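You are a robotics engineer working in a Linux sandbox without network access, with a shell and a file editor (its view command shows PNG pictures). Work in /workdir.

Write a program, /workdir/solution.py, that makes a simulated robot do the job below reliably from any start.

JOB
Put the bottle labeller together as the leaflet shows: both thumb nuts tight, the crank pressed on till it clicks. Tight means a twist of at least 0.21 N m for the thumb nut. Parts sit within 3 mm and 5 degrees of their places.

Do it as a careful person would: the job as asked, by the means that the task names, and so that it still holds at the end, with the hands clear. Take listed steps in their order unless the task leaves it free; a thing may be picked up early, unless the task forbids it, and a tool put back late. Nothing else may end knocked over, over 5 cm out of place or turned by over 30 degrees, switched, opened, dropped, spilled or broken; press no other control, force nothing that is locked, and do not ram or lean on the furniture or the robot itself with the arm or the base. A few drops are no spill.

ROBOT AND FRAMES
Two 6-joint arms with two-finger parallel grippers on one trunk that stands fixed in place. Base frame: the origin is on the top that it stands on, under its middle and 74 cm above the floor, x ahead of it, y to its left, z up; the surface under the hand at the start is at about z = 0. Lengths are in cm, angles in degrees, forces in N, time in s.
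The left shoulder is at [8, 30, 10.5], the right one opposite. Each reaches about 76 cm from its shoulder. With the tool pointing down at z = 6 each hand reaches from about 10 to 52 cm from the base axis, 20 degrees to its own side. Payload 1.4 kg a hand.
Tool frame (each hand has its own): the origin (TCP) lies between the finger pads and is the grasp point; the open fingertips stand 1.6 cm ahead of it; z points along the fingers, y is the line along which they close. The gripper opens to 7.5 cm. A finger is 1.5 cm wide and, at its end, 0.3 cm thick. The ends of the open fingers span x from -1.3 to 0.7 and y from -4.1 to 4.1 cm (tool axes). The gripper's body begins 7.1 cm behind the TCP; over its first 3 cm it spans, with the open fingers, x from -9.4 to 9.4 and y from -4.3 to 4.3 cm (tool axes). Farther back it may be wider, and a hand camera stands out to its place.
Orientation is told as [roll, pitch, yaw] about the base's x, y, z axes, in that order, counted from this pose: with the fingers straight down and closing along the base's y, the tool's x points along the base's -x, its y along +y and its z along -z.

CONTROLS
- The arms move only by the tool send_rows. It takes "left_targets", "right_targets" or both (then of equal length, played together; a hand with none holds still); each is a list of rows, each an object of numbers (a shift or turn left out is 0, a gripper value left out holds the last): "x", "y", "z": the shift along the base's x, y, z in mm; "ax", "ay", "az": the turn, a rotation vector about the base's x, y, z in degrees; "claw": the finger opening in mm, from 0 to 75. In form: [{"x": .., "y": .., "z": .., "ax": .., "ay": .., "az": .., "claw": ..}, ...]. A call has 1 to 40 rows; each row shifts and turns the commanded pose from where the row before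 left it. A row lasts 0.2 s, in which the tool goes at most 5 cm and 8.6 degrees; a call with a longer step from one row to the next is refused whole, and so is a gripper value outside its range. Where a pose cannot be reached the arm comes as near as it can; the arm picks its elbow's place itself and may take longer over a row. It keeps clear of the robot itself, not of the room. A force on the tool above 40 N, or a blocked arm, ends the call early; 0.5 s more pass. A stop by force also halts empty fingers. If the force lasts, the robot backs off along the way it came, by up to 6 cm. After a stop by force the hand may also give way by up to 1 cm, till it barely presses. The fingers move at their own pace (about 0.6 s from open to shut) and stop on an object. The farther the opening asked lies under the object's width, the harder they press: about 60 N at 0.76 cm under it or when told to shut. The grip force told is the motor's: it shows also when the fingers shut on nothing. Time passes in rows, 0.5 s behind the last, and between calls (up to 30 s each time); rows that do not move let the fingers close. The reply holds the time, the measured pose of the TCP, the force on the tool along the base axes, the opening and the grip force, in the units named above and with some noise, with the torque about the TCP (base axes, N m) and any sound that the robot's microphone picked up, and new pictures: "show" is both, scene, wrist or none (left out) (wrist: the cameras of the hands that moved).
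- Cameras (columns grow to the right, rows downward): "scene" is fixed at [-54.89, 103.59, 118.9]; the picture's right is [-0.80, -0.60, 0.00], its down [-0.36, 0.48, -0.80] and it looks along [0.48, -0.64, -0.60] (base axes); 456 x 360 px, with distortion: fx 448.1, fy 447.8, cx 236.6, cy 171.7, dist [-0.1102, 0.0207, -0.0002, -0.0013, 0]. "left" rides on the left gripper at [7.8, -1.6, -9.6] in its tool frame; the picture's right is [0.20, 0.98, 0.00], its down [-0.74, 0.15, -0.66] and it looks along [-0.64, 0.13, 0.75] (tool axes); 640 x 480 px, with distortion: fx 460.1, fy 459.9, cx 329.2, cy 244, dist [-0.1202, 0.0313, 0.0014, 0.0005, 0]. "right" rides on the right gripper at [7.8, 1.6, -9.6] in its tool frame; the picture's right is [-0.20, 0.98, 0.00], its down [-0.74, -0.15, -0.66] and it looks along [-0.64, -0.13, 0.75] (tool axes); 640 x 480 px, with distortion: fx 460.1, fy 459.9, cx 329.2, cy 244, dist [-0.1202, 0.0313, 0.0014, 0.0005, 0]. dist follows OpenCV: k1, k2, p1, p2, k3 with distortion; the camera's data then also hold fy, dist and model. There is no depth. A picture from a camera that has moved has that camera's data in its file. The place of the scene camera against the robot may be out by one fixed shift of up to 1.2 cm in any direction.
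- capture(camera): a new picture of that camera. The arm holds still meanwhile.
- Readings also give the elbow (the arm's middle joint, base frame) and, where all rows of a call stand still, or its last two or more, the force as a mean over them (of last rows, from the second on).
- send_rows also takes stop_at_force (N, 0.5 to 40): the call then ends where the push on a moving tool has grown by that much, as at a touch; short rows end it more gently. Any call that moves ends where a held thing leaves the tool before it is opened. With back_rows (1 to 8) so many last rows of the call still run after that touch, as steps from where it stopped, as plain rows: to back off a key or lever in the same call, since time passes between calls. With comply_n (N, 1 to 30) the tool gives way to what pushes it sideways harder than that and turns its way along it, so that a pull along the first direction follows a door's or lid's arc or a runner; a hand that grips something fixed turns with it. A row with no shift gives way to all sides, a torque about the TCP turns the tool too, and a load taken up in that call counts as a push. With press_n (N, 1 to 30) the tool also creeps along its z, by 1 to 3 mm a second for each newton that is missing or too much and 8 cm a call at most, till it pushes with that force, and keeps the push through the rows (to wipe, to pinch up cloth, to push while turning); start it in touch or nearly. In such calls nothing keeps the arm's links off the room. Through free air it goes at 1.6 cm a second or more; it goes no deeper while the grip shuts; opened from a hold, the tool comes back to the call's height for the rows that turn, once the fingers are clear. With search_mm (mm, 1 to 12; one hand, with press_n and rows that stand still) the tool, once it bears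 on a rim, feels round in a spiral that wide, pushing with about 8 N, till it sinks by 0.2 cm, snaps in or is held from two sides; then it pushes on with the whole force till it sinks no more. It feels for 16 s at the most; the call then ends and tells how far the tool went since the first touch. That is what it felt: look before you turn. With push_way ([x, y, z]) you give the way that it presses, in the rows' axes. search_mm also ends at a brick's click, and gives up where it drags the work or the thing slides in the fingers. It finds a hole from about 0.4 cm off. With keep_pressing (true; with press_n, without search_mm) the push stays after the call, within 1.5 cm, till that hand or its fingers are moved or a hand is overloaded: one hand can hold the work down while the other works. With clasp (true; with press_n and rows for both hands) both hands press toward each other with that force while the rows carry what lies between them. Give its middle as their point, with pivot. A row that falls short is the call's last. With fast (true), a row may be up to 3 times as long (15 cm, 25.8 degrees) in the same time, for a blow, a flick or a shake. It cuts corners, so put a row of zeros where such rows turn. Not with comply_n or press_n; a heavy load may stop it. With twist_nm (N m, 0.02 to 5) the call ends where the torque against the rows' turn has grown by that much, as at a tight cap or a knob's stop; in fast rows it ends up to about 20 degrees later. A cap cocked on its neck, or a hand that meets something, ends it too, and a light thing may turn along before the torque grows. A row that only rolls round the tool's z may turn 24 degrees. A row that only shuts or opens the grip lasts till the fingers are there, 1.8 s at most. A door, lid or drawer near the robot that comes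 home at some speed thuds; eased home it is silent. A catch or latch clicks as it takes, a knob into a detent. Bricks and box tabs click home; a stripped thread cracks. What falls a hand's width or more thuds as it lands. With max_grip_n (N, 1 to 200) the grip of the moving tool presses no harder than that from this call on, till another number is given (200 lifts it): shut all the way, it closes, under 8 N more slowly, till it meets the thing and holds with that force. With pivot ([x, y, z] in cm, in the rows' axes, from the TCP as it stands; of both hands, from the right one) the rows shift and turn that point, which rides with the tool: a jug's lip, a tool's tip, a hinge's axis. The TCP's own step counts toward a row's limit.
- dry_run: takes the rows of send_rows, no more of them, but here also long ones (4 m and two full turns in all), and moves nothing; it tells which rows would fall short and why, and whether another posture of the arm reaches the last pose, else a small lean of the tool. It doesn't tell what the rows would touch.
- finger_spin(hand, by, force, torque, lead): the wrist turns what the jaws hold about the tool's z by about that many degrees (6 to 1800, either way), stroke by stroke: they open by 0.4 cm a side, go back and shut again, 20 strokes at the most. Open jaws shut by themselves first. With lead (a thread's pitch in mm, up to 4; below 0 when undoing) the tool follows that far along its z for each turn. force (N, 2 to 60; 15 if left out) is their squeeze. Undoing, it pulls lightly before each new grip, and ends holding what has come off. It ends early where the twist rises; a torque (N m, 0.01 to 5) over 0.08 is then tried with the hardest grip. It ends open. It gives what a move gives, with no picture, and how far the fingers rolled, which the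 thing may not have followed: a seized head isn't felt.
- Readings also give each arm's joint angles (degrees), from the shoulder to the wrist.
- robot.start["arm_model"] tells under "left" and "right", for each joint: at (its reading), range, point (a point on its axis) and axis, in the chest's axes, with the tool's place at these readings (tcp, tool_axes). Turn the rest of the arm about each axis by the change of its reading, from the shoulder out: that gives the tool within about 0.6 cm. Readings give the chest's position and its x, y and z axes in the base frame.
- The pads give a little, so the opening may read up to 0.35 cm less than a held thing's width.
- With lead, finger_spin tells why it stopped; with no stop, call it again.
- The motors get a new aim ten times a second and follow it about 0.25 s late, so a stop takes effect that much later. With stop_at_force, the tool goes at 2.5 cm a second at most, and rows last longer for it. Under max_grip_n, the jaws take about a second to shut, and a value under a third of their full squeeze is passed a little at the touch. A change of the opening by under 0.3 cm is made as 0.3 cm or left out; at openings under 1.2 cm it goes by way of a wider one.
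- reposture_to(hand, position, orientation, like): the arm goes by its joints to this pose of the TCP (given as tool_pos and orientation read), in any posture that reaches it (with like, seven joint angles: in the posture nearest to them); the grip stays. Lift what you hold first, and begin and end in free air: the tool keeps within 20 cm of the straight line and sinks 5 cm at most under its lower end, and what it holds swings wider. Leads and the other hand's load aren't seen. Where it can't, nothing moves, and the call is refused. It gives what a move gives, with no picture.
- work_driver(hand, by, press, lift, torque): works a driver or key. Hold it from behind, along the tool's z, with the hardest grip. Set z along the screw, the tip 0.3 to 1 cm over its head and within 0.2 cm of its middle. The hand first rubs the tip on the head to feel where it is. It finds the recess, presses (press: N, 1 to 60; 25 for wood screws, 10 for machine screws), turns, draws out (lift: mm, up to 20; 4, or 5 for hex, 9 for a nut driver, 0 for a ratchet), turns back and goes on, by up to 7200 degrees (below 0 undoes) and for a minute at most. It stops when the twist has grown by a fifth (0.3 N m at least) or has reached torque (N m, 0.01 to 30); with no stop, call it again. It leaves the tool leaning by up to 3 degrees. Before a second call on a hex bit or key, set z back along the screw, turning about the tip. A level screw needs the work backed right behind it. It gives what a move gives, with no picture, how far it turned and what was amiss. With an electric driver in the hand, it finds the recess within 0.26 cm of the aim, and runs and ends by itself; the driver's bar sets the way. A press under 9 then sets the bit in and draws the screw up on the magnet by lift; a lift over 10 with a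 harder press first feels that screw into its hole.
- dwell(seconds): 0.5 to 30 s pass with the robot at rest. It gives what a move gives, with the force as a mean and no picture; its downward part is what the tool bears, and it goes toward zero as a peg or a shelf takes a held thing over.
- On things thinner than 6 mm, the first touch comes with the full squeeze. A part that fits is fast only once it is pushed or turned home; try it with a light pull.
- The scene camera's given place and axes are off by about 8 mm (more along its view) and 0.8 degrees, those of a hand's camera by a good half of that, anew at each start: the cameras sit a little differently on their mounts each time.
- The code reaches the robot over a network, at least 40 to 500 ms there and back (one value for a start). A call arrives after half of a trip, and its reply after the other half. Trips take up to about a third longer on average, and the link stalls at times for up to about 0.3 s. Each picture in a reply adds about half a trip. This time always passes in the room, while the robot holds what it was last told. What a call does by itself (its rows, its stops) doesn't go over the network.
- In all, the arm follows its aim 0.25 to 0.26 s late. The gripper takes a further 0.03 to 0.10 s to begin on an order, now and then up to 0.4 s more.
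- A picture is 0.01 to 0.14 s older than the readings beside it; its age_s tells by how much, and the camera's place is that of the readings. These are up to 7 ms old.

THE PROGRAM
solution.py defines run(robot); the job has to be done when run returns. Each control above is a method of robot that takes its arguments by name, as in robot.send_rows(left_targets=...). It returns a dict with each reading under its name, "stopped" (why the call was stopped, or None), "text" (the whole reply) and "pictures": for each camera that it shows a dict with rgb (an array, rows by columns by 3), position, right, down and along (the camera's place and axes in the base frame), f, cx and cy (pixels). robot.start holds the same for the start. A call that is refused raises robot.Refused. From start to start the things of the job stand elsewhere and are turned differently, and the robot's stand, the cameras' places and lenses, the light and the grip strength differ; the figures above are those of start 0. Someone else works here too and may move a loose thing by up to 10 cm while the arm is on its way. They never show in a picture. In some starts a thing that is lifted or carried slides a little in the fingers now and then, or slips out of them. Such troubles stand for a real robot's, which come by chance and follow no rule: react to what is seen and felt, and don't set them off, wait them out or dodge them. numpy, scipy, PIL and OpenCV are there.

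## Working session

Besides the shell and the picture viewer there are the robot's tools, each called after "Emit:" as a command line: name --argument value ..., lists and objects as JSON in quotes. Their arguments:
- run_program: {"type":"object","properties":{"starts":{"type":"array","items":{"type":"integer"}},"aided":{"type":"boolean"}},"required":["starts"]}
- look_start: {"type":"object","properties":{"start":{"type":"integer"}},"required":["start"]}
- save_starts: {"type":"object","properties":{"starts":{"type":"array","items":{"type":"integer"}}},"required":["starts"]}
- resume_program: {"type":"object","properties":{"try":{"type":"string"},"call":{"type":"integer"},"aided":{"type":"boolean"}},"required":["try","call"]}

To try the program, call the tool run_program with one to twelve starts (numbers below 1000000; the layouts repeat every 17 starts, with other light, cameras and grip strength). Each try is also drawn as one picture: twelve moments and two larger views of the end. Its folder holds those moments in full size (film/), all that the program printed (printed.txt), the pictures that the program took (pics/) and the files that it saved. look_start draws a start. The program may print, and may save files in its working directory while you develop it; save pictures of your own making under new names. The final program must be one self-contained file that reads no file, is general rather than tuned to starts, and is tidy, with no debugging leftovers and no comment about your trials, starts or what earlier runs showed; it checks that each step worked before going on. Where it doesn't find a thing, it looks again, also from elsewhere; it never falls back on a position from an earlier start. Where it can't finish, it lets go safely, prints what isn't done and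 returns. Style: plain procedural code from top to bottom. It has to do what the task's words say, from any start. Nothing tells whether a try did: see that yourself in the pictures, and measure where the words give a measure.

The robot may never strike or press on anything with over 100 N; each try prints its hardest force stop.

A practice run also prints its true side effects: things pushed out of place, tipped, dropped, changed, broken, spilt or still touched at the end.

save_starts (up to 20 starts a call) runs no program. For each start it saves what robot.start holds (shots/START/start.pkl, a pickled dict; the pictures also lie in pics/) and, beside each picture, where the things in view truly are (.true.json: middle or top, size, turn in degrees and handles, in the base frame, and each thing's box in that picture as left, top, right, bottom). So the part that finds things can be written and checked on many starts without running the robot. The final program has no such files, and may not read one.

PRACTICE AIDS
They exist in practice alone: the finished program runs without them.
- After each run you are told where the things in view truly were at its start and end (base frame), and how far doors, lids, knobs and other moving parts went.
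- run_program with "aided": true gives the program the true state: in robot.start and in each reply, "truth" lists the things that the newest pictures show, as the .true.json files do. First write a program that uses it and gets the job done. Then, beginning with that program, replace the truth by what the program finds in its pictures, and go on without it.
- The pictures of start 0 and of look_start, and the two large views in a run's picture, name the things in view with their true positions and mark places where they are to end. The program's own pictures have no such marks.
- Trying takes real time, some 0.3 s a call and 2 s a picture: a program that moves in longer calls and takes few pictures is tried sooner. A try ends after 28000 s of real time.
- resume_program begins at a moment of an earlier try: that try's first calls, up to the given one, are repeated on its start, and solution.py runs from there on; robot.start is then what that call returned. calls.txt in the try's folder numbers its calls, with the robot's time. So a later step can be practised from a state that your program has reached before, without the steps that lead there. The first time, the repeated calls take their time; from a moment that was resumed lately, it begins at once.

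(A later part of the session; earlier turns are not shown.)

```bash
cd /workdir && cat src/60_finding.py
```

```text
# ---------------------------------------------------------------- finding things

def open_view(view):
    """The part of the picture that the hand leaves free."""
    if 'open' not in view:
        mask, camera = view['inside'].astype(np.uint8), dict(view, T=ARM[view['hand']]['mount'])
        for piece in [(np.array(p) + (0, view['width'] / 2, 0)) * (1, s, 1) for p in FINGER_PIECES for s in (-1, 1)]:
            cv2.fillConvexPoly(mask, cv2.convexHull(project(camera, piece).astype(np.int32)), 0)
        mask[HEIGHT - 70:] = 0
        view['open'] = cv2.erode(mask, np.ones((9, 9), np.uint8))
    return view['open']


def edge_maps(view, tolerance):
    """For each of eight directions, how clear an edge of that direction lies within the tolerance."""
    key = ('edges', tolerance)
    if key not in view:
        image = cv2.GaussianBlur(shades(view), (0, 0), 1.0)
        gx, gy = (cv2.Sobel(image, cv2.CV_32F, *order) / 8 for order in ((1, 0), (0, 1)))
        a, b = (gx * gx - gy * gy).sum(2), 2 * (gx * gy).sum(2)
        power = np.hypot(a, b) + 1e-9
        clear = power / (power + 0.015 ** 2) * open_view(view)
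        disc = cv2.getStructuringElement(cv2.MORPH_ELLIPSE, (2 * tolerance + 1,) * 2)
        maps = []
        for angle in np.arange(8) * np.pi / 4:
            along = np.maximum((a * np.cos(angle) + b * np.sin(angle)) / power, 0) ** 2
            maps.append(halved(cv2.dilate(cv2.blur((255 * clear * along).astype(np.uint8), (3, 3)), disc)))
        view[key] = np.array(maps)
    return view[key]


def rate_places(name, R, places, views, tolerance):
    """How well the views show a thing's edges, if it is turned by R and has its middle at each of the places."""
    total, count, middle = np.zeros(len(places)), np.zeros(len(places)), places.mean(0)
    for view in views:
        P, tangents = own_edges(view, name, frame(R, middle - R @ middle_of(shape_of(name))))
        few = np.linspace(0, len(P) - 1, min(len(P), 9 * tolerance + 10)).astype(int)
        n = normals(view, P[few], tangents[few])[1]
        direction = np.rint(np.arctan2(n[:, 1], n[:, 0]) * 8 / np.pi).astype(int) % 8
        u, free = project(view, P[few] + (places - middle)[:, None]) / 2, halved(open_view(view))
        at = np.ravel_multi_index((u[..., 1].astype(int), u[..., 0].astype(int)), free.shape, 'clip')
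        fair = colour_map(view, name) & view.get('unknown', 1)
        found = edge_maps(view, tolerance).take(at + direction * free.size) * fair.take(at)
        total += found.mean(1) / 255
        count += free.take(at).mean(1)
    return total / (count + 0.3)


def balance_white(views):
    """Takes the brightest quarter of one camera's pictures for white."""
    samples = [shades(view)[open_view(view) > 0][::20].copy() for view in views]
    bright = np.vstack([s[s[:, 0] > np.percentile(s[:, 0], 75)] for s in samples])
    ARM[views[0]['hand']]['white'] = np.median(bright, 0)


def colour_map(view, name, within=7):
    """Marks the pixels that lie near a patch of the thing's colour."""
    colour = shape_of(name).get('colour')
    if (colour, within) not in view:
        near = np.ones((HEIGHT, WIDTH), np.uint8)
        if colour:
            image = shades(view) - ARM[view['hand']]['white']
            tint, (tolerance, darkest, lightest) = np.array(colour[:2]), colour[2:]
            share = np.clip(image[..., 1:] @ tint / (tint @ tint), 0.55, 1.25)
            near = (norm(image[..., 1:] - share[..., None] * tint, axis=2) < tolerance) & \
                   (image[..., 0] > darkest) & (image[..., 0] < lightest)
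            near = cv2.erode(near.astype(np.uint8), np.ones((3, 3), np.uint8))
        view[colour, within] = halved(cv2.dilate(near, np.ones((2 * within + 1,) * 2, np.uint8)))
    return view[colour, within]


def mark_known(views, name):
    """Marks, in each view, the pixels where no other known thing accounts for an edge."""
    for view in views:
        mask = np.ones((HEIGHT, WIDTH), np.uint8)
        for other, T in THINGS.items():
            for u in outline(view, other, T)[1] if other != name else ():
                cv2.circle(mask, (int(u[0]), int(u[1])), 4, 0, -1)
        if 'leaflet' in THINGS:
            sheet = apply(THINGS['leaflet'], np.insert(grid(0, 32.4, -21, 21, 1.2), 2, 0, axis=1))
            ahead = sheet[(sheet - view['T'][:3, 3]) @ view['T'][:3, 2] > 3]
            if len(ahead):
                cv2.fillConvexPoly(mask, cv2.convexHull(project(view, ahead).astype(np.int32)), 0)
        view['unknown'] = halved(mask)


def grid(x0, x1, y0, y1, step=0.5):
    return np.mgrid[x0:x1 + 0.01:step, y0:y1 + 0.01:step].reshape(2, -1).T


def best_poses(name, options, tolerance, count):
    """The best rated poses, apart from one another, among options of a turn, places for the middle and views."""
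    rated = []
    for R, places, views in options:
        rates = rate_places(name, R, places, views, tolerance)
        for _ in range(2):
            i = rates.argmax()
            rated.append((rates[i], R, places[i]))
            rates[norm(places - places[i], axis=1) < 2] = 0
    chosen = []
    for _, R, place in sorted(rated, key=lambda entry: -entry[0]):
        if len(chosen) < count and sum(norm(place - other) < 2 for _, other in chosen) < 3:
            chosen.append((R, place))
    return [frame(R, place - R @ middle_of(shape_of(name))) for R, place in chosen]


def ground(xy):
    """The height of the table, a board or the deck's plate at these places."""
    height = np.zeros(xy.shape[:-1])
    for name in LANDMARKS:
        if name in THINGS:
            plate, T = SHAPES[name]['box'][0], THINGS[name]
            on = (np.abs((xy - T[:2, 3]) @ T[:2, :2]) < (plate[1], plate[3])).all(-1)
            height[on] = plate[5]
    return height


def upright(up):
    """The least turn that makes this direction point upward."""
    up = unit(np.array(up, float))
    axis = np.cross(up, UP)
    return turn(np.arccos(np.clip(up[2], -1, 1)) * (unit(axis) if norm(axis) > 1e-6 else np.array([1.0, 0, 0])))


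def resting_options(name, ups, xy, views):
    """Each way in which a part may lie, with the places of its middle when it rests at each of xy."""
    shape, options = shape_of(name), []
    rim, blocks = corners(shape) - middle_of(shape), np.unique(xy // 10, axis=0, return_inverse=True)[1].ravel()
    blocks = [(blocks == i, views_of(np.r_[xy[blocks == i].mean(0), 2], views, 5, 3)) for i in set(blocks)]
    for up in ups:
        sweep = np.ptp(rim, axis=0).max() / 2 * (np.hypot(up[0], up[1]) if is_round(shape) else 1)
        for yaw in np.linspace(0, 2 * np.pi, max(1, int(9 * sweep)), endpoint=False):
            R = about(2, yaw) @ upright(up)
            points = rim @ R.T
            points = points[np.argsort(points[:, 2])[:len(points) // 2]]
            places = np.c_[xy, (ground(xy[:, None] + 0.9 * points[:, :2]) - points[:, 2]).max(1)]
            options += [(R, places[among], near) for among, near in blocks]
    return options


def is_round(shape):
    return 'box' not in shape


def agreement(name, T, views):
    """The share of a part's outline that lies beside its colour; less if other things account for much of it."""
    outlines = [(view, outline(view, name, T)[1]) for view in views]
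    coloured = np.concatenate([pixel(colour_map(view, name), u) for view, u in outlines])
    new = np.concatenate([pixel(view['unknown'], u) for view, u in outlines])
    return coloured.mean() * min(1, new.mean() / 0.55) if len(new) else 0.0


def views_of(point, views, count=5, size=1):
    """Those of the views that show the surroundings of a point best."""
    around = point + size * np.vstack([np.eye(3), -np.eye(3)])
    merits = [pixel(open_view(view), project(view, around)).mean() / norm(point - view['T'][:3, 3])
              * ((point - view['T'][:3, 3]) @ view['T'][:3, 2] > 5) for view in views]
    return [views[i] for i in np.argsort(merits)[::-1][:count] if merits[i] > 0.008]


def refine(name, T, views, spread=(1, 1, 0.5, 0.3, 0.3, 0.3), slack=2.5):
    """Fits a part to the views that show it. Returns its pose and how well it fits."""
    views = views_of(apply(T, middle_of(shape_of(name))), views)
    T, share, count, _ = fit(name, T, views, (12, 8, 5, 3, 2, 2), spread, slack)
    return T, share * agreement(name, T, views) * count / (count + 15) * min(1, 0.45 * len(views)) if count else 0.0


def likely_places(name, views, xy):
    """Those of the places that are free and that have edges and the part's colour near them in most views."""
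    places = np.c_[xy, ground(xy) + 1.2]
    likely, shown = np.zeros(len(xy)), np.zeros(len(xy))
    for view in views:
        if 'busy' not in view:
            view['busy'] = cv2.dilate((edge_maps(view, 5).max(0) > 130).astype(np.uint8), np.ones((23, 23), np.uint8))
        u = project(view, places)
        free = pixel(open_view(view), u) * ((places - view['T'][:3, 3]) @ view['T'][:3, 2] > 5)
        likely += free * pixel(colour_map(view, name, 30) & view['busy'], u)
        shown += free
    return xy[(likely > 0.55 * shown) & (gap_to_things(places, skip=[name, 'holders', *LANDMARKS]) > 0.3)]


def search(name, views, xy):
    """The pose of a part over the places xy that fits the views best, and how well it fits."""
    mark_known(views, name)
    xy, ups, best = likely_places(name, views, xy), shape_of(name)['ups'], (None, 0.0)
    for stage in range(3):
        if stage == 0:
            starts = [THINGS['right board'] @ HELD_ON_BOARD[name]] if name in HELD_ON_BOARD else []
            starts += [shift(z=z) @ seat(name) for z in (0, 0.7)] if name in STATE['last seen'] else []
        else:
            starts = best_poses(name, resting_options(name, ups[:2] if stage == 1 else ups[2:], xy, views), 5, 9)
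        for T, score in [refine(name, T, views) for T in starts]:
            if score > best[1] and gap_to_things(apply(T, middle_of(shape_of(name))), [name, 'holders', 'deck']) > 0.1:
                best = T, score
        if best[1] > SURE + 0.08:
            break
    return best


# ---------------------------------------------------------------- calibration

LANDMARKS = {'deck': (26, 44, -30, -4), 'right board': (24, 44, -56, -36), 'left board': (22, 44, 2, 26)}


def sight(name, view, starts, reaches):
    """Fits a landmark in one view. A good fit is kept as a sighting, for the calibration."""
    fits = [fit(name, T, [view], reaches, [2, 2, 2, 0.06, 0.06, 0.06], slack=0.01) for T in starts]
    T, share, count, information = max(fits, key=lambda found: found[1] * found[2] / (found[2] + 40))
    if share < 0.5 or count < 70:
        return None
    pivot = apply(T, middle_of(shape_of(name)))
    spread = inv(information + 1e-3 * np.eye(6))
    eye = view['T'][:3, 3]
    lever = np.eye(6)
    lever[:3, 3:] = np.cross(np.eye(3), pivot - eye).T
    spread = 4 * spread + lever @ np.diag(np.repeat([0.06, 0.003], 3) ** 2) @ lever.T
    STATE['sightings'] = [s for s in STATE['sightings'] if s['view'] is not view or s['name'] != name]
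    STATE['sightings'].append(dict(name=name, view=view, seen=inv(view['T']) @ T, weight=np.linalg.cholesky(inv(spread)).T))
    return T


def calibrate(views):
    """Finds the offsets of the arms, and the places of the landmarks on the table, that fit all sightings."""
    names = sorted({s['name'] for s in STATE['sightings']})
    spread = np.tile(np.repeat([0.03, 0.03, 0.5, 0.02, 0.08, 0.005], 3), 2)

    def misfit(x):
        ARM['left']['fix'], ARM['right']['fix'] = x[:18], x[18:36]
        for name, (px, py, yaw) in zip(names, x[36:].reshape(-1, 3)):
            THINGS[name] = frame(about(2, yaw), (px, py, 0))
        misses = [x[:36] / spread]
        for hand in ARM:
            own = [s for s in STATE['sightings'] if s['view']['hand'] == hand]
            q = np.array([s['view']['q'] for s in own] + [PARKED[hand]])
            tools = true_pose(hand, q)
            misses.append((tools - forward(hand, q)[0])[:, :3, 3].mean(0) / 0.3)
            for s, camera in zip(own, tools @ ARM[hand]['mount']):
                miss = s['weight'] @ change(THINGS[s['name']], camera @ s['seen'], centre(s['name']))
                misses.append(miss / (1 + miss @ miss / 25) ** 0.35)
        return np.concatenate(misses)

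    places = [(*THINGS[name][:2, 3], yaw_of(THINGS[name])) for name in names]
    first = np.r_[ARM['left']['fix'], ARM['right']['fix'], np.ravel(places)]
    misfit(least_squares(misfit, first, x_scale=np.r_[spread, [1, 1, 0.03] * len(names)], max_nfev=8).x)
    for view in views:
        place_view(view)


def find_landmark(name, views):
    """Looks for a landmark in the views of one hand, till three of them agree on it."""
    x0, x1, y0, y1 = LANDMARKS[name]
    expected = centre(name) if name in THINGS else np.array([(x0 + x1) / 2, (y0 + y1) / 2, 0])
    points = np.c_[grid(-12, 12, -12, 12, 3), np.zeros(81)] + expected * (1, 1, 0)
    found = []
    for view in sorted(views, key=lambda v: -pixel(open_view(v), project(v, points)).mean())[:6]:
        height = middle_of(shape_of(name))[2]
        places = np.array([(x, y, height + z) for x, y in grid(x0, x1, y0, y1, 0.8) for z in (-1.2, 0, 1.2)])
        options = [(about(2, yaw), places, [view]) for yaw in np.radians(np.arange(-28, 29, 4))]
        T = sight(name, view, best_poses(name, options, 7, 5), (20, 14, 9, 6, 4, 3, 2))
        if T is not None:
            found.append(T)
            if sum(norm(T[:3, 3] - other[:3, 3]) < 4 for other in found) >= 3:
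                break
    if found:
        typical = min(found, key=lambda T: sum(norm(T[:3, 3] - other[:3, 3]) for other in found))
        THINGS.setdefault(name, typical)
    return bool(found)
```

```bash
cd /workdir && cat src/70_looking.py src/80_planning.py
```

```text
# ---------------------------------------------------------------- looking around

SIDES = {'left': (13, 54, -9, 33), 'right': (13, 54, -64, -9)}
RANDOM = np.random.default_rng(0)


def viewpoints(hand, points, distances, tries=4000):
    """Free postures in which the hand's camera looks down at one of the points."""
    R = about(2, RANDOM.uniform(-np.pi, np.pi, tries)) @ about(0, RANDOM.uniform(-0.9, 0.9, tries)) \
        @ about(1, RANDOM.uniform(-0.6, 1.0, tries)) @ DOWN
    seen = apply(ARM[hand]['mount'], unit(np.array([0, -0.2, 1])) * RANDOM.uniform(*distances, (tries, 1)))
    T = frame(R, RANDOM.choice(points, tries) - (R @ seen[..., None])[..., 0])
    q, margin = solve(hand, T)
    across = T[:, 1, 3] > 10 if hand == 'right' else T[:, 1, 3] < -18
    q = q[(margin > 4) & ((T @ ARM[hand]['mount'])[:, 2, 2] < -0.55) & ~across][:500]
    return q[clearance(hand, q, 7.5) > 1.8] if len(q) else q


def inspect(hand, points, count, distances, name=None):
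    """Takes pictures of the points, or of the named thing that they belong to, from several sides."""
    make_room(hand)
    q = viewpoints(hand, points, distances)[:120 if name else None]
    if not len(q):
        raise Trouble('the %s hand finds no place to look from' % hand)
    cameras = [dict(ARM[hand]['view'], T=T) for T in true_pose(hand, q) @ ARM[hand]['mount']]
    rays = np.array([camera['T'][:3, 3] - points for camera in cameras])
    worth = np.array([pixel(open_view(ARM[hand]['view']), project(camera, points)) for camera in cameras])
    worth = worth * np.minimum(distances[0] / norm(rays, axis=2), 1) * (unit(rays)[..., 2] > 0.45)
    if name:
        worth *= [~behind_things(camera, points, name) for camera in cameras]
    rays, chosen, here = unit(rays), [], ARM[hand]['aim']
    for _ in range(count):
        i = np.argmax(worth.mean(1) * (1 - 0.08 * np.abs(q - here).max(1)))
        worth *= np.where(worth[i] > 0, np.clip(0.7 * norm(rays - rays[i], axis=2), 0.05, 0.6), 1)
        chosen.append(q[i])
    views = []
    while chosen:
        travel(hand, chosen.pop(np.abs(np.array(chosen) - ARM[hand]['aim']).max(1).argmin()), 7.5)
        views.append(look(hand))
    return views


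def scan(hand, xy, count):
    return inspect(hand, np.c_[xy, np.full(len(xy), 2.0)], count, (26, 35))


def set_up_camera(hand, views):
    starts = ARM[hand]['told'] @ frame(t=0.8 * (np.array(list(np.ndindex(5, 5, 5))) - 2))
    fits = [fit_mount(views[i % len(views)], start) for i, start in enumerate(starts)]
    best = max(fits, key=lambda found: found[1])[0]
    ARM[hand]['mount'] = max((fit_mount(view, best) for view in views), key=lambda found: found[1])[0]
    for view in views + [ARM[hand]['view']]:
        view.pop('open', None)
        place_view(view)
    balance_white(views)


def find_leaflet(views):
    lean, places = about(1, -np.radians(54.5)), grid(54, 67, -24, 8, 0.8)
    near = views_of(np.array([54, -8, 5.0]), views, 6, 14)
    options = [(about(2, yaw) @ lean, np.c_[places, np.full(len(places), 13.1)], near)
               for yaw in np.radians(np.arange(-16, 17, 2))]
    starts = best_poses('leaflet', options, 7, 4)
    for _ in range(2):
        fits = [fit('leaflet', T, views, (14, 9, 6, 4, 3), [1, 1, 0.1, 0.005, 0.02, 0.05], 3) for T in starts]
        T, share, count, _ = max(fits, key=lambda found: found[1])
        starts = [T @ shift(y=y) for y in np.arange(-6, 7, 1.2)]
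    if share > 0.55 and count > 200:
        THINGS['leaflet'] = shift(-0.6) @ T


def side_of(name):
    """The hand on whose side a part is, or belongs as long as it has not been found."""
    if name in THINGS:
        return 'left' if centre(name)[1] > -4 else 'right'
    return 'left' if 'reel' in name or 'nut' in name else 'right'


def survey():
    """Calibrates both arms and finds the deck, the boards, the leaflet and the parts."""
    views = {}
    for hand in ARM:
        travel(hand, PARKED[hand], 7.5)
        ARM[hand]['view'] = look(hand)
    for hand, count in (('right', 14), ('left', 11)):
        x0, x1, y0, y1 = SIDES[hand]
        views[hand] = scan(hand, grid(x0, x1, y0 - 8 * (hand == 'left'), y1 + 8 * (hand == 'right'), 2), count)
        set_up_camera(hand, views[hand])
    for name, hand in (('deck', 'right'), ('right board', 'right'), ('left board', 'left'), ('deck', 'left')):
        if not find_landmark(name, views[hand]):
            views[hand] += scan(hand, grid(*LANDMARKS[name], 2), 6)
            if not find_landmark(name, views[hand][-6:]):
                raise Trouble('the %s was not found' % name)
        calibrate(views['left'] + views['right'])
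    for reaches in ((14, 9, 6, 4, 3, 2), (5, 3, 2, 2)):
        for view in views['left'] + views['right']:
            for name in LANDMARKS:
                sight(name, view, [THINGS[name]], reaches)
        calibrate(views['left'] + views['right'])
    STATE['sightings'].clear()
    THINGS['holders'] = THINGS['right board']
    find_leaflet(views['left'] + views['right'])
    STATE['unseen height'] = 0
    for name in sorted(SEATS, key=lambda part: ('guide' in part, 'crank' in part)):
        hand = side_of(name)
        T, score = search(name, views[hand], grid(*SIDES[hand]))
        if score > FOUND:
            THINGS[name] = T
        note('found', name, score=score, at=centre(name) if name in THINGS else None)
    STATE['wall'] = min([-58.5] + [apply(T, corners(shape_of(name)))[:, 1].min() for name, T in THINGS.items()
                                   if centre(name)[0] > 30]) - 1.5


def levelled(name, T):
    """The pose set exactly flat, if the part nearly is so and the ground under it is level."""
    shape = shape_of(name)
    under = ground(apply(T, corners(shape))[:, :2])
    up = min((np.array(way) for way in ((0, 0, 1), (0, 0, -1))), key=lambda way: norm(T[:3, :3] @ way - UP))
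    if np.ptp(under) > 0 or norm(T[:3, :3] @ up - UP) > 0.12 * 3 / np.ptp(corners(shape), axis=0).max() + 0.05:
        return T
    return nudged(T, np.r_[0, 0, 0, turn_of(upright(T[:3, :3] @ up))], apply(T, middle_of(shape)))


def turned_to_bore(name, T, views):
    """The spool's pose, turned about its axis so that its square bore fits the views."""
    turns, clear = frame(about(2, np.radians(np.arange(-45, 45, 3)))), np.zeros(30)
    for view in views if name == 'winding spool' else ():
        own = fit(name, T, [view], (4, 2), [0.1] * 3 + [0.002] * 3, 0.01)[0]
        for i, pose in enumerate(own @ turns):
            P, u, n = outline(view, name, pose)
            inner = norm(apply(inv(pose), P)[:, :2], axis=1) < 1
            if inner.any():
                off, weight = match(view, u[inner], n[inner], 4)
                clear[i] += weight @ np.exp(-0.5 * (off / 1.2) ** 2)
    note('bore', name, clear=clear) if clear.any() else None
    return T @ turns[(clear + np.roll(clear, 1) + np.roll(clear, -1)).argmax()] if clear.any() else T


def move_landmark(name, T):
    """Puts a landmark at T, together with what it carries."""
    plate, before = SHAPES[name]['box'][0], THINGS[name]
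    for other in THINGS:
        x, y, _ = apply(inv(before), centre(other))
        if other == name or other not in LANDMARKS and abs(x) < plate[1] and abs(y) < plate[3]:
            THINGS[other] = T @ inv(before) @ THINGS[other]


def follow(name, views):
    """Updates the place of a landmark. Returns False if the views show that it is no longer there."""
    T, share, count, _ = fit(name, THINGS[name], views, (14, 9, 6, 4, 3, 2), [0.3, 0.3, 0.1, 1e-4, 1e-4, 0.015])
    note('follow', name, share=share, count=count, moved=change(THINGS[name], T, centre(name))) if count > 150 else None
    if count > 150 and share > 0.4 and (name == 'deck' or norm(T[:3, 3] - THINGS[name][:3, 3]) > 0.5):
        move_landmark(name, T)
    return count < 150 or share > 0.4


def find_again(name):
    """Looks for a landmark that has been moved."""
    x, y, z = centre(name)
    views = scan('left' if y > 0 else 'right', grid(x - 16, x + 16, y - 18, y + 18, 3), 7)
    xy, views = grid(x - 12, x + 12, y - 12, y + 12, 0.7), views_of(centre(name), views, 5, 10)
    options = [(about(2, yaw) @ THINGS[name][:3, :3], np.c_[xy, np.full(len(xy), z)], views)
               for yaw in np.radians(np.arange(-45, 46, 3))]
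    fits = [fit(name, T, views, (14, 9, 6, 4, 3, 2), [1, 1, 0.05, 1e-4, 1e-4, 0.05])
            for T in [THINGS[name]] + best_poses(name, options, 7, 5)]
    T, share, _, _ = max(fits, key=lambda found: found[1])
    note('again', name, share=share, moved=change(THINGS[name], T, centre(name)))
    if share < 0.35:
        raise Trouble('the %s was not found again' % name)
    move_landmark(name, T)


def look_for(name, hand):
    """Searches round where a part was last seen, and then all over the table."""
    areas = [(side, grid(*SIDES[side]), 10) for side in sorted(SIDES, key=lambda side: side != hand)]
    if name in STATE['last seen']:
        x, y, _ = STATE['last seen'][name]
        areas.insert(0, (hand, grid(max(x - 13, 8), min(x + 13, 58), max(y - 13, -68), min(y + 13, 38)), 7))
    for side, xy, count in areas:
        T, score = search(name, scan(side, xy[::13], count), xy)
        note('search', name, score=score, at=None if T is None else T[:3, 3])
        if score > FOUND:
            THINGS[name] = T
            return
    raise Trouble('the %s was not found' % name)


def deck_in(view):
    """The deck's pose as it shows in one view, which tells little about depth; the share and number of edges found."""
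    return fit('deck', THINGS['deck'], [view], (14, 9, 6, 4, 3, 2), [0.3, 0.3, 0.04, 0.004, 0.004, 0.004], 0.01,
               view['T'][:3, :3])[:3]


def aligned(view):
    """The view with its camera put right by the deck, if enough of that shows."""
    T, share, count = deck_in(view)
    mend = THINGS['deck'] @ inv(T) if share > 0.35 and count > 80 else np.eye(4)
    return dict(view, T=mend @ view['T'], tool=mend @ view['tool'])


def refine_on_pin(name, views):
    """Fits a part as one that can only slide along its pin and turn about it."""
    R, middle = (inv(seat(name)) @ THINGS[name])[:3, :3], middle_of(shape_of(name)) * UP
    R, views = upright(R[:, 2] * np.sign(R[2, 2])) @ R, [aligned(view) for view in views]
    starts = [seat(name) @ frame(R, middle - R @ middle + height * UP)
              for height in (0, 0.4, 0.8, max(1.2, off_seat(name, THINGS[name])[1]))]
    return max((refine(name, T, views, (0.03, 0.03, 0.1, 0.005, 0.005, 0.1), 1.5) for T in starts),
               key=lambda found: found[1])


def locate(name, hand):
    """Looks closely at a part, and searches for it if it is not where it was."""
    for _ in range(3):
        if name not in THINGS:
            look_for(name, hand)
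            hand = side_of(name)
        views = inspect(hand, apply(THINGS[name], corners(shape_of(name))), 3, (16, 24), name)
        moved = [landmark for landmark in LANDMARKS if not follow(landmark, views)]
        for landmark in moved:
            find_again(landmark)
        mark_known(views, name)
        T, score = refine(name, THINGS[name], views)
        T = levelled(name, T)
        if off_seat(name, THINGS[name])[0] < 1.5:
            pinned, pinned_score = refine_on_pin(name, views)
            note('pinned', name, free=score, score=pinned_score, off=np.array(off_seat(name, T)))
            if pinned_score > 0.75 * score:
                T, score = pinned, pinned_score
        note('locate', name, score=score, moved=change(THINGS[name], T, centre(name)), view=views[0], items=[(name, T)])
        if score > FOUND:
            THINGS[name] = turned_to_bore(name, T, views)
            return
        if not moved:
            STATE['last seen'][name] = centre(name)
            del THINGS[name]
    raise Trouble('the %s could not be seen clearly' % name)


# ---------------------------------------------------------------- grasps
# A grip is a frame of the tool in the part's frame: the fingers close across a point of the part,
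# leaning about their closing line. A part's symmetries give further grasps with the same grip.

PADS = (((0, 0, 0.8), 0), ((0.2, 0, 1.2), 1.2))
TIPS = (((0.45, 0, 1.38), 2.5), ((-0.25, 0, 1.25), 2.5))
BRIM = (((0.1, 0, 1.8), 2.5),)


def grips(point, width, tilts, yaws=(0,), rolls=(0,), pads=PADS, cost=0.0):
    found = []
    for pad, extra in pads:
        for roll, yaw, tilt in np.radians([(roll, yaw, tilt) for roll in rolls for yaw in yaws for tilt in tilts]):
            pose = frame(about(0, roll) @ about(2, yaw) @ about(1, tilt) @ DOWN, point) @ shift(*-np.array(pad))
            found.append(dict(pose=pose, width=width, open=min(7.5, width + (1.2 if extra else 1.8)),
                              cost=cost + extra + 1.2 * abs(tilt)))
    return found


def symmetries(count, height=None):
    """Turns about a part's axis, also with the part upside down if a height is given."""
    turns = frame(about(2, np.arange(count) * 2 * np.pi / count))
    return turns if height is None else np.vstack([turns, turns @ frame(about(1, np.pi), (0, 0, height))])


SLIGHT, STEEP = (0, -12, 12, -24, 24, -36, 36), (0, -15, 15, -30, 30, -42, 42, -52, 52, -62, 62, -75, 75, -90, 90)
HANDLING = {
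    'reel plate': dict(grips=grips((0, 0, 1.55), 3.7, SLIGHT), same=symmetries(24), force=40),
    'label reel': dict(grips=grips((0, 0, 3.4), 5.8, STEEP), same=symmetries(24, 4.5), force=20),
    'reel cover': dict(grips=grips((0, 0, 1.95), 2.58, SLIGHT), same=symmetries(24), force=40),
    'thumb nut': dict(grips=grips((0, 0, 1.05), 2.96, (-6,) + STEEP), same=symmetries(24), force=40),
    'guide roller': dict(grips=grips((0, 0, 4.0), 2.2, STEEP), same=symmetries(24, 5), force=50),
    'press roller': dict(grips=grips((0, 0, 4.0), 3.2, STEEP), same=symmetries(24, 5), force=50),
    'bridge bar': dict(grips=grips((0, 0, 0.5), 2.6, SLIGHT, (90,)), same=symmetries(2, 0.8), force=60, twist=0.03),
    'peel plate': dict(grips=grips((0, 0, 4.6), 0.5, SLIGHT) + grips((0, 0, 4.6), 4.0, STEEP, (90,), cost=1.0)
                       + grips((0, 0.1, 4.6), 4.0, STEEP, (90, -90), pads=TIPS),
                       same=symmetries(2, 5.6), force=50, twist=0.04, hop=0.11),
    'winding spool': dict(grips=grips((0, 0, 5.25), 5.2, STEEP[:11], range(0, 90, 15)), same=symmetries(4, 5.4), force=60, twist=0.2),
    'crank': dict(grips=grips((0, 0, 1.3), 2.4, SLIGHT, (0, 180)) + grips((4, 0, 3.3), 1.52, STEEP, (90, -90))
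                  + grips((0, 0, 0.95), 1.9, STEEP[:9], (0, 180), (90, -90), PADS + BRIM),
                  same=symmetries(1), force=60),
}
RELAY_COST = 5.0


def handling(name):
    return HANDLING[name.rstrip(' 12')]


def way_out(tool):
    """The steepest way that lies in the plane of the fingers."""
    closing = tool[..., :3, 1]
    return unit(UP - closing * closing[..., 2:])


def canonical(name, T):
    """The same pose, with a round part turned about its axis so that its y axis lies level."""
    if len(handling(name)['same']) < 24 or T[2, 2] ** 2 > 0.9999:
        return T
    return T @ frame(about(2, np.arctan2(T[2, 1], T[2, 0])))


def view_cost(name, eyes):
    """How badly the place where a part enters shows from these eyes: too flat, too steep or behind something."""
    mouth = apply(seat(name), entry_of(name) * UP)
    rays = unit(eyes - mouth)
    slope = np.degrees(np.arcsin(rays[:, 2]))
    gaps = gap_to_things(mouth + np.arange(2, 9)[:, None, None] * rays, [name]).min(0)
    return np.maximum(35 - slope, 0) / 12 + np.maximum(slope - 62, 0) / 12 + np.clip(1.2 - gaps, 0, 1.5)


def rate_grasps(name, T, seated=False):
    """For each hand and grip, the cost of the best grasp of a part that lies at T, and the tool's pose for it."""
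    how, known, rated = handling(name), THINGS.get(name), []
    heights = (0, 1.5, entry_of(name) + HOVER if seated else 3.5)
    swivels = seated and name == 'crank'
    THINGS[name], same = T, symmetries(24) if swivels else how['same']
    tools = canonical(name, T) @ same @ np.array([grip['pose'] for grip in how['grips']])[:, None]
    sizes = [(grip['open'], grip['width']) for grip in how['grips']]
    for hand in ARM:
        poses = frame(t=np.array(heights)[:, None, None, None] * way_out(tools)) @ tools
        q, margin = solve(hand, poses)
        across = tools[..., 1, 3] > 8 if hand == 'right' else tools[..., 1, 3] < -16
        fair = (margin.min(0) > 3) & (tools[..., 2, 2] < -0.3) & (np.abs(tools[..., 2, 1]) < 0.5) & ~across
        costs = np.where(fair, 6 / np.maximum(margin.min(0), 3) + 2 * np.abs(tools[..., 2, 1]), np.inf)
        costs += 0.5 * swivels * np.abs(yaw_of(same))
        if seated:
            costs[fair] += view_cost(name, (poses[-1] @ ARM[hand]['mount'])[fair][:, :3, 3])
        for shunned in STATE['shunned']:
            alike = (tools[..., :3, :3] * shunned[:3, :3]).sum((-1, -2)) > 2.85
            costs += 2.0 * (alike & (norm((tools - shunned)[..., :2, 3], axis=-1) < 4))
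        for level in q:
            for size in set(sizes):
                among = np.isfinite(costs) & np.array([other == size for other in sizes])[:, None]
                if among.any():
                    gaps = np.minimum(clearance(hand, level[among], size[0], [name] * swivels),
                                      clearance(hand, level[among], size[1], [name]))
                    costs[among] += np.where(gaps > 0.03, 0.4 / (np.clip(gaps, 0, 0.8) + 0.1) - 0.44, np.inf)
        rated += [dict(hand=hand, grip=grip, cost=row.min(), tool=choices[row.argmin()])
                  for grip, row, choices in zip(how['grips'], costs, tools)]
    THINGS[name] = known
    if known is None:
        del THINGS[name]
    return rated


def best_move(source, target):
    """The cheapest way to take a part from one pose to another with one grip: its cost and both grasps."""
    return min(((a['cost'] + b['cost'] + a['grip']['cost'], a, b) for a, b in zip(source, target)), key=lambda m: m[0])


def free_spots(name, count=2):
    """Level, free places on the table between the arms, where a part can be set down."""
    xy, shape = grid(14, 30, -30, 6, 1), shape_of(name)
    reach = norm(corners(shape)[:, :2] - middle_of(shape)[:2], axis=1).max() + 0.8
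    level = np.ptp(ground(xy[:, None] + reach * circle(0, 0, 1, 0, 0.4)[:, :2]), axis=1) == 0
    room = gap_to_things(np.c_[xy, np.full(len(xy), 6.0)], skip=[name]) + np.minimum(
        gap_to_things(np.c_[xy, np.full(len(xy), 2.0)], skip=[name], table=False) - reach, 4)
    merit, spots = np.where(level, room - 0.25 * norm(xy - (20, -8), axis=1), -99), []
    for _ in range(count):
        best = xy[merit.argmax()]
        merit[norm(xy - best, axis=1) < 7] = -99
        spots.append(np.r_[best, ground(best[None])])
    return spots


def resting_at(name, R, spot):
    rim = corners(shape_of(name)) @ R.T
    return frame(R, spot - np.r_[(R @ middle_of(shape_of(name)))[:2], rim[:, 2].min()])


def nut_stroke(name):
    """The right tool's poses on a seated nut along the longest turn that the arm can make, and where to come in."""
    grip = handling(name)['grips'][0]
    tools = seat(name) @ frame(about(2, -np.radians(np.arange(0, 720, 6)))) @ grip['pose']
    q, margin = solve('right', frame(t=np.outer((0, 1.2, 4), UP))[:, None] @ tools)
    gaps = clearance('right', q[0], grip['open'], [name, 'deck', 'reel cover', 'bridge bar'])
    run = max(np.split(np.arange(120), np.flatnonzero((margin[:2].min(0) < 3.5) | (gaps < 0.3))), key=len)[1:]
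    if len(run) < 12:
        raise Trouble('the right hand has no room to turn the %s' % name)
    return tools[run], np.argmax(np.minimum(margin[2, run[:-8]], 9) - 0.02 * np.arange(len(run) - 8))


def plan(name):
    """The next move of a part: the grasp where it lies, the grasp where it goes, and whether that is its seat."""
    T, goal = THINGS[name], seat(name)
    here = rate_grasps(name, T)
    there = rate_grasps(name, goal, seated=True)
    if 'nut' in name:
        stroke, way_in = nut_stroke(name)
        for grasp in there:
            square = grasp['grip'] is handling(name)['grips'][0] and grasp['hand'] == 'right'
            grasp.update(cost=0 if square else np.inf, tool=stroke[way_in])
    best = (*best_move(here, there), True)
    spots = free_spots(name)
    stands = []
    if best[0] > RELAY_COST + 2 and name not in ('crank', 'peel plate'):
        yaws = [0] if is_round(shape_of(name)) else np.radians([0, 45, 90, 135])
        for pose in [resting_at(name, about(2, yaw), spot) for spot in spots for yaw in yaws]:
            grasps = rate_grasps(name, pose)
            stands.append((grasps, best_move(grasps, there)[0] + RELAY_COST))
            cost, take, put = best_move(here, grasps)
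            best = min(best, (cost + stands[-1][1], take, put, False), key=lambda move: move[0])
    if best[0] > (2 if stands else 1) * RELAY_COST + 4 and abs(T[2, 2]) < 0.5:
        lying = T[:3, :3] if name == 'crank' else upright(T[:3, :3] @ unit(T[2, :3] * (1, 1, 0))) @ T[:3, :3]
        for yaw in np.radians(np.arange(0, 360, 30)):
            grasps = rate_grasps(name, resting_at(name, about(2, yaw) @ lying, spots[0]))
            rest = min(best_move(grasps, target)[0] + cost for target, cost in stands + [(there, 0)])
            cost, take, put = best_move(here, grasps)
            best = min(best, (cost + RELAY_COST + rest, take, put, False), key=lambda move: move[0])
    if not np.isfinite(best[0]):
        raise Trouble('no grasp was found for the %s' % name)
    return best
```

```bash
cd /workdir && cat src/85_handling.py
```

```text
# ---------------------------------------------------------------- handling parts

HOPS = ((0, 0), (-1, 0), (1, 0), (0, 1), (0, -1), (-2, 0), (2, 0))


def score_in(name, T, view):
    mark_known([view], name)
    _, share, count, _ = fit(name, T, [view], (3, 2), [0.03] * 3 + [0.003] * 3, 1.5)
    return share * agreement(name, T, [view]) if count > 15 else None


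def grips_width(hand, width):
    return -min(0.7, 0.8 * width) < opening(hand) - width < 0.4


def is_holding(hand):
    return bool(ARM[hand]['load']) and grips_width(hand, ARM[hand]['load']['grip']['width'])


def held_pose(hand):
    return true_pose(hand) @ ARM[hand]['load']['pose']


def shut(hand, force):
    send(hand, [ARM[hand]['aim']] * 5, claw=0, max_grip_n=force)


def release(hand, width):
    send(hand, [ARM[hand]['aim']] * 3, claw=width, max_grip_n=200)


def approach(name, hand, tool, width):
    """Brings the hand near its pose at a part and takes a last look. Returns that pose, put right."""
    on_part, way = inv(THINGS[name]) @ tool, way_out(tool)
    make_room(hand)
    travel(hand, solve(hand, shift(*3.5 * way) @ tool)[0], width)
    home_in(hand, tool, way, (3.0, 2.6))
    view = look(hand)
    T = fit(name, THINGS[name], [view], (20, 14, 9, 6, 4, 3, 2), [0.5, 0.5, 0.04, 0.01, 0.01, 0.01], 0.01,
            view['T'][:3, :3])[0]
    score = score_in(name, T, view)
    note('approach', name, score=score, moved=change(THINGS[name], T, centre(name)), view=view, items=[(name, T)])
    if score is not None and score < 0.25:
        raise Trouble('the %s is no longer where it was' % name)
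    THINGS[name] = levelled(name, T)
    return THINGS[name] @ on_part


def grip_part(name, grasp):
    """Closes the fingers on a part where it is."""
    hand, grip = grasp['hand'], grasp['grip']
    tool = approach(name, hand, grasp['tool'], grip['open'])
    home_in(hand, tool, way_out(tool), (2.1, 1.6, 1.0, 0.4, 0.1, 0))
    shut(hand, handling(name)['force'])
    off = (inv(true_pose(hand)) @ tool)[:3, 3] * (1, 0, 1)
    note('closed', name, width=opening(hand), off=off, force=STATE['reply'][hand + '_finger_force'])
    if not grips_width(hand, grip['width']):
        raise Trouble('the fingers missed the %s' % name)
    ARM[hand]['load'] = dict(name=name, grip=grip, pose=shift(*off) @ inv(grip['pose']))
    STATE['last seen'][name] = centre(name)
    del THINGS[name]


def see_load(hand, view):
    """Finds how the part sits in the fingers, where it may have slid or turned."""
    load, tool = ARM[hand]['load'], view['tool']
    if not is_holding(hand):
        raise Trouble('the %s has slipped out of the fingers' % load['name'])
    sink = unit(tool[2, :3] * (-1, 0, -1))
    slips = [np.zeros(6)] + [np.r_[far * sink, 0, 0, 0] for far in (-0.5, 0.5, 1.0)] \
        + [np.r_[0, 0, 0, 0, angle, 0] for angle in (-0.3, -0.15, 0.15, 0.3)]
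    fits = [fit(load['name'], tool @ nudged(load['pose'], slip, np.array([0, 0, 0.8])), [view], (14, 9, 6, 4, 3, 2),
                [0.1, 0.05, 0.1, 0.01, 0.03, 0.01], 0.01, tool[:3, :3]) for slip in slips]
    T, share, count, _ = fits[np.argmax([found[1] - 0.06 * slip.any() for found, slip in zip(fits, slips)])]
    note('load', load['name'], share=share, count=count, all=np.array([f[1] for f in fits]), moved=change(load['pose'], inv(tool) @ T, load['pose'][:3, 3]), view=view, items=[(load['name'], T)])
    if share > 0.35:
        load['pose'] = inv(tool) @ turned_to_bore(load['name'], T, [view])


def see_deck(view):
    """The deck's pose as it shows from here."""
    T, share, count = deck_in(view)
    note('deck', 'deck', share=share, count=count, moved=change(THINGS['deck'], T, centre('deck')), view=view, items=[('deck', T)])
    if count > 120 and share < 0.22:
        STATE['deck lost'] = True
        raise Trouble('the deck is no longer where it was')
    return T if share > 0.3 else THINGS['deck']


def sag(hand):
    """How far the aim lies under the tool; this is what makes the tool press."""
    return true_pose(hand)[2, 3] - aimed(hand)[2, 3]


def bearing(hand):
    return STATE['reply'][hand + '_force'][2]


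def height_over(hand, T):
    return held_pose(hand)[2, 3] - T[2, 3]


def lower(hand, T, free, top=np.inf):
    """Lowers the held part towards the pose T till it bears on something. Returns how high over T it is then.

    Free is the arm's sag with nothing under the part. The steps grow once the part is below the height top.
    """
    while not (sag(hand) > free + 0.4 and bearing(hand) > 3.5 or sag(hand) > free + 1.3 or height_over(hand, T) < -0.6):
        if height_over(hand, T) < 0.1 and (bearing(hand) > 2 or sag(hand) > free + 0.8):
            break
        push(hand, 0.6 if bearing(hand) < 2 and 0.6 < height_over(hand, T) < top - 0.3 else 0.3)
        note('lower', '', height=height_over(hand, T), sag=sag(hand) - free, miss=miss(hand, T @ inv(ARM[hand]['load']['pose']), ARM[hand]['load']['pose'][:3, 3]), force=np.array(STATE['reply'][hand + '_force']))
    return height_over(hand, T)


def ease_off(hand):
    """Takes the push off what the hand bears on."""
    for _ in range(7):
        if bearing(hand) > 3:
            push(hand, -min(0.09 * bearing(hand), 1.2))


def wiggle(hand, radius, twist):
    """Rubs the held part round in a circle on what it bears on, and twists it to and fro."""
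    start, before, point = aimed(hand), true_pose(hand), ARM[hand]['load']['pose'][:3, 3]
    a = np.linspace(0, 2 * np.pi, max(15, int(110 * twist)))
    moves = np.c_[radius * np.cos(a), radius * np.sin(a), 0 * a, 0 * a, 0 * a, twist * np.sin(2 * a)]
    q, margin = solve(hand, np.array([nudged(start, x, apply(start, point)) for x in moves] + [start]))
    if margin.min() < -1.5 or not send(hand, q):
        raise Trouble('the %s hand was stopped' % hand)
    went = change(before, true_pose(hand), apply(before, point))
    note('wiggle', '', radius=radius, went=went, force=np.array(STATE['reply'][hand + '_force']))
    if went[2] < -0.15:
        correct(hand, went * (1, 1, 0, 0, 0, 1), point)


def let_go(hand):
    load = ARM[hand]['load']
    ease_off(hand)
    THINGS[load['name']], ARM[hand]['load'] = held_pose(hand), None
    release(hand, load['grip']['open'])
    rise(hand, way_out(aimed(hand)), 3.0)


def set_down(grasp):
    """Sets the held part down on the table."""
    hand, load = grasp['hand'], ARM[grasp['hand']]['load']
    rest = grasp['tool'] @ inv(grasp['grip']['pose'])
    travel(hand, solve(hand, shift(z=2.5) @ grasp['tool'])[0])
    see_load(hand, look(hand))
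    home_in(hand, rest @ inv(load['pose']), UP, (1.8, 1.2, 0.6), load['pose'][:3, 3])
    lower(hand, rest, sag(hand))
    let_go(hand)


def bring_over(name, grasp):
    """Brings the held part over its pin. Returns the pose of its seat as it shows, and the line of sight to the pin."""
    hand, entry = grasp['hand'], entry_of(name)
    load = ARM[hand]['load']
    on_deck = inv(THINGS['deck']) @ grasp['tool'] @ inv(grasp['grip']['pose'])
    goal = THINGS['deck'] @ on_deck
    travel(hand, solve(hand, shift(z=entry + HOVER) @ grasp['tool'])[0])
    for heights in ((1.4, 1.2), (1.0, 0.8)):
        home_in(hand, goal @ inv(load['pose']), UP, entry + np.array(heights), load['pose'][:3, 3])
        view = look(hand)
        see_load(hand, view)
        goal = see_deck(view) @ on_deck
    return goal, apply(seat(name), entry * UP) - view['T'][:3, 3]


def line_up(hand, T):
    """Brings the held part just over the pose T, and exactly in line with it."""
    load = ARM[hand]['load']
    for _ in range(8):
        if height_over(hand, T) < 0.45:
            push(hand, -0.4)
    for height in (0.65, 0.5, 0.35, 0.25, 0.2, 0.15):
        x = miss(hand, T @ inv(load['pose']), load['pose'][:3, 3])
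        note('over', '', miss=x)
        if height < 0.3 and norm(x[:2]) < 0.05 or x[2] > -0.1:
            break
        correct(hand, np.r_[0.8 * x[:2], np.clip(x[2] + height, -0.3, -0.05), 0.5 * x[3:]], load['pose'][:3, 3])


def work_down(name, hand, goal, top, enough):
    """Lowers the held part from over the height top, wiggling it where it sticks. Returns its first and last height."""
    line_up(hand, shift(z=top) @ goal)
    free = sag(hand)
    first = height = lower(hand, goal, free, top)
    for count, radius in enumerate((0.25, 0.3, 0.45, 0.6, 0.45)):
        if height < enough or count and height > top - 0.35:
            break
        wiggle(hand, radius, handling(name).get('twist', 0.12) * (1 + 0.25 * count))
        height = lower(hand, goal, free, top)
    return first, height


def insert(name, grasp):
    """Puts the held part on its pin and lowers it as far as it goes.

    Sight tells least along its own line, so a part that lands on the rim is tried farther along that line
    first: the height at which it landed tells which way.
    """
    hand, entry = grasp['hand'], entry_of(name)
    enough = entry - 0.3 if 'nut' in name or name == 'crank' else 0.25
    for spacing in np.array([1, 1.5, 0.7]) * handling(name).get('hop', 0.18):
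        goal, sight_line = bring_over(name, grasp)
        along = unit(sight_line * (1, 1, 0))
        first, height = work_down(name, hand, goal, entry, enough)
        lead = np.clip((first - entry) * (sight_line @ along) / sight_line[2], -0.3, 0.3)
        for ahead, aside in HOPS:
            if height < max(enough, entry - 0.6):
                break
            hop = (lead + spacing * ahead) * along + spacing * aside * np.cross(UP, along)
            note('hop', name, lead=lead, hop=hop, height=height - entry)
            height = work_down(name, hand, shift(*hop) @ goal, max(first, entry), enough)[1]
        if height < enough:
            if 'nut' in name:
                turn_along(twisted(aimed(hand), 6 * np.arange(1, 8)), twist_nm=0.2)
            return let_go(hand)
        ease_off(hand)
        rise(hand)
    STATE['deck lost'] = True
    raise Trouble('the %s did not go onto its place' % name)


# ---------------------------------------------------------------- nuts and crank

def turn_along(poses, **options):
    """Turns the right hand through these poses. Returns whether the twist stopped it."""
    q, margin = solve('right', poses)
    before = true_pose('right')
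    ran = margin.min() > -1.5 and send('right', q, **options)
    note('turn', '', ran=ran, went=change(before, true_pose('right'), before[:3, 3]), moment=np.array(STATE['reply']['right_moment']), force=np.array(STATE['reply']['right_force']), width=opening('right'))
    if not ran and 'torque' not in (STATE['reply']['stopped'] or ''):
        raise Trouble('the right hand was stopped while it turned')
    return not ran


def twisted(T, degrees):
    """The pose turned clockwise about its own upright, for each of the angles."""
    return frame(about(2, -np.radians(degrees)) @ T[:3, :3], T[:3, 3])


def twist():
    return STATE['reply']['right_moment'][2]


def turn_to(stroke, goal):
    """Turns the open right hand, where it is, to one of the stroke's directions."""
    at = np.argmax([np.trace(tool[:3, :3].T @ aimed('right')[:3, :3]) for tool in stroke])
    way = np.linspace(at, goal, abs(goal - at) + 1).astype(int)
    turn_along(shift(*aimed('right')[:3, 3] - stroke[at, :3, 3]) @ stroke[way])


def tighten(idle):
    """Turns the gripped nut on in small steps. Returns the greatest twist, beyond the idle one, that lasted."""
    twists, most = [0, 0], 0
    while most < TIGHT + 0.16 and len(twists) < 28:
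        turn_along(twisted(aimed('right'), np.array([2.0, 2.0, 2.0])))
        twists.append(twist() - idle)
        most = max(most, np.median(twists[-3:]))
    return most


def screw(name):
    """Runs a nut down its thread, stroke by stroke, and tightens it."""
    hand, grip = 'right', handling(name)['grips'][0]
    (stroke, way_in), over = nut_stroke(name), np.clip(off_seat(name, THINGS[name])[1], 0, 0.9)
    tool = approach(name, hand, shift(z=over) @ stroke[way_in], grip['width'] + 1.4)
    stroke = shift(*(tool - stroke[way_in])[:2, 3], 0.1) @ stroke
    home_in(hand, stroke[way_in], UP, over + np.array([2.1, 1.5, 0.9, 0.4, 0.2]))
    idle, seated, turns = [0.08], False, (len(stroke) - 1) / 60
    for count in range(int(10 / turns)):
        turn_to(stroke, 0)
        home_in(hand, stroke[0], UP, max(over - LEAD * turns * count, 0) + np.array([0.05, 0]))
        shut(hand, 60 if seated else 30)
        if not grips_width(hand, grip['width']):
            raise Trouble('the fingers missed the %s' % name)
        reached = tighten(np.median(idle)) if seated else 0
        if reached > TIGHT + 0.08:
            print('The %s is tight at %.2f N m.' % (name, reached))
            STATE['tight'].add(name)
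            break
        if not seated:
            push(hand, 0.15)
        seated = not seated and turn_along(shift(*aimed(hand)[:3, 3] - stroke[0, :3, 3]) @ stroke[1:], twist_nm=0.2)
        if not seated:
            idle.append(twist())
        release(hand, grip['width'] + 1.4)
    release(hand, grip['width'] + 1.4)
    turn_to(stroke, way_in)
    THINGS[name] = seat(name)
    rise(hand, UP, 3.0)


def crank_angle(T, deck):
    return np.degrees(yaw_of(inv(deck) @ T))


def fasten_crank():
    """Takes the crank on its shaft by the hub, turns it to where the leaflet has it and presses it till it clicks."""
    name, hand = 'crank', 'right'
    angle, options = crank_angle(THINGS[name], THINGS['deck']), []
    level = seat(name) @ frame(about(2, np.radians(angle)), (0, 0, 0.15))
    for grip in grips((0, 0, 1.3), 2.4, (0, -6, 6, -12, 12), (0, 180), pads=PADS[:1]):
        for share in (1, 0.5):
            tools = twisted(level @ grip['pose'], np.linspace(0, share * angle, 12))
            q, margin = solve(hand, frame(t=np.outer((0, 3.5), UP))[:, None] @ tools)
            room = min(margin.min() / 6, clearance(hand, q[0], grip['open'], [name, 'deck', 'winding spool']).min(), 1.5)
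            merit = room - grip['cost'] + 2 * share * (room > 0.3 or abs(angle) < 20)
            options.append((merit, share, dict(hand=hand, tool=tools[0], grip=dict(grip, pose=inv(THINGS[name]) @ tools[0]))))
    _, share, grasp = max(options, key=lambda option: option[0])
    note('crank', name, angle=angle, options=np.array([o[0] for o in options]))
    grip_part(name, grasp)
    angle *= share
    for _ in range(3):
        if abs(angle) > 1 and turn_along(twisted(aimed(hand), np.linspace(0, angle, int(abs(angle) / 5) + 2)[1:]), twist_nm=0.4):
            break
        view = look(hand)
        see_load(hand, view)
        angle = crank_angle(held_pose(hand), see_deck(view)) * (share == 1)
    if share == 1:
        press(hand)
    let_go(hand)


def press(hand):
    """Pushes the held part straight down, harder and harder, till something clicks."""
    free, start = sag(hand), true_pose(hand)
    while not STATE['clicked'] and bearing(hand) < 34 and sag(hand) < free + 6:
        aside = 0.04 * np.array(STATE['reply'][hand + '_force'][:2])
        correct(hand, np.r_[aside, -0.35, 0, 0, 0], np.zeros(3), 0.3)
        off = miss(hand, start, np.zeros(3))
        note('press', '', miss=off, sag=sag(hand) - free, force=np.array(STATE['reply'][hand + '_force']))
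        if norm(off[:2]) > 1.2 or off[2] > 2:
            break


# ---------------------------------------------------------------- the job

def is_on_pin(name, T):
    beside, over, lean = off_seat(name, T)
    return beside < 0.5 and over < entry_of(name) - 0.1 and lean < 0.2


def is_done(name):
    beside, over, lean = off_seat(name, THINGS[name])
    note('check', name, beside=beside, over=over, lean=np.degrees(lean))
    if name == 'crank' and not (STATE['clicked'] and abs(crank_angle(THINGS[name], THINGS['deck'])) < 4):
        return False
    return ('nut' not in name or name in STATE['tight']) and beside < 0.3 and abs(over) < 0.27 and lean < np.radians(4.5)


def mount(name):
    """Takes a part to its seat, by way of the table if it has to be gripped anew, and sees that it sits there."""
    if STATE.pop('deck lost', False):
        find_again('deck')
    hand = side_of(name)
    for _ in range(7):
        locate(name, hand)
        if is_done(name):
            THINGS[name] = seat(name)
            return
        hand = 'right'
        if 'nut' in name and is_on_pin(name, THINGS[name]):
            screw(name)
        elif name == 'crank' and is_on_pin(name, THINGS[name]):
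            fasten_crank()
        else:
            _, source, target, final = plan(name)
            note('plan', name, hand=source['hand'], final=final, costs=np.array([source['cost'], target['cost'], source['grip']['cost']]), tilts=np.degrees(np.arccos(-0.99999 * np.array([source['tool'][2, 2], target['tool'][2, 2]]))), at=centre(name))
            grip_part(name, source)
            rise(source['hand'])
            if final:
                insert(name, target)
                hand = source['hand']
            else:
                set_down(target)
    raise Trouble('the %s does not come to sit in its place' % name)


def put_aside(hand):
    """Sets the held part down on a free spot, upright or else as it hangs."""
    load, R = ARM[hand]['load'], held_pose(hand)[:3, :3]
    rise(hand)
    for way in (upright(R[:, 2] * np.sign(R[2, 2])) @ R, R):
        grasps = [grasp for spot in free_spots(load['name']) for yaw in np.radians([0, -60, 60])
                  for grasp in rate_grasps(load['name'], resting_at(load['name'], about(2, yaw) @ way, spot))
                  if grasp['hand'] == hand and grasp['grip'] is load['grip'] and np.isfinite(grasp['cost'])]
        if grasps:
            return set_down(min(grasps, key=lambda grasp: grasp['cost']))
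    raise Trouble('no place was found to set the %s down' % load['name'])


def free_hand(hand, attempt):
    """Empties a hand and lifts it clear. A part that is on its pin is left there."""
    load = ARM[hand]['load']
    if not is_holding(hand):
        if load:
            STATE['last seen'][load['name']], ARM[hand]['load'] = held_pose(hand)[:3, 3], None
        release(hand, opening(hand) + 1.5)
        rise(hand, way_out(aimed(hand)))
    elif is_on_pin(load['name'], held_pose(hand)):
        let_go(hand)
    elif attempt < 2:
        put_aside(hand)
    else:
        lower(hand, np.eye(4), sag(hand))
        let_go(hand)


def recover():
    for hand in ARM:
        for attempt in range(4):
            try:
                free_hand(hand, attempt)
                break
            except Trouble as trouble:
                print(trouble)


def managed(step, attempts, *arguments):
    """Tries a step again after each trouble. Returns whether it got done."""
    for _ in range(attempts):
        try:
            step(*arguments)
            return True
        except Trouble as trouble:
            print(trouble)
            STATE['shunned'] += [true_pose(hand) for hand in ARM]
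            note('trouble', '', text=str(trouble) + ' | ' + str(STATE['reply']['stopped']))
            recover()
    return False


def run(robot):
    STATE.update({'robot': robot, 'reply': robot.start, 'wall': -58.5, 'unseen height': 9.5, 'sightings': [],
                  'last seen': {}, 'shunned': [], 'tight': set(), 'clicked': False})
    for hand in PARKED:
        set_up_arm(hand, robot.start)
    left = list(SEATS)
    if managed(survey, 2):
        while left and managed(mount, 5, left[0]):
            left.pop(0)
            STATE['shunned'].clear()
    for hand in ARM:
        managed(park, 2, hand)
    print('Not in place: ' + ', '.join(left) if left else 'The labeller is put together.')
```

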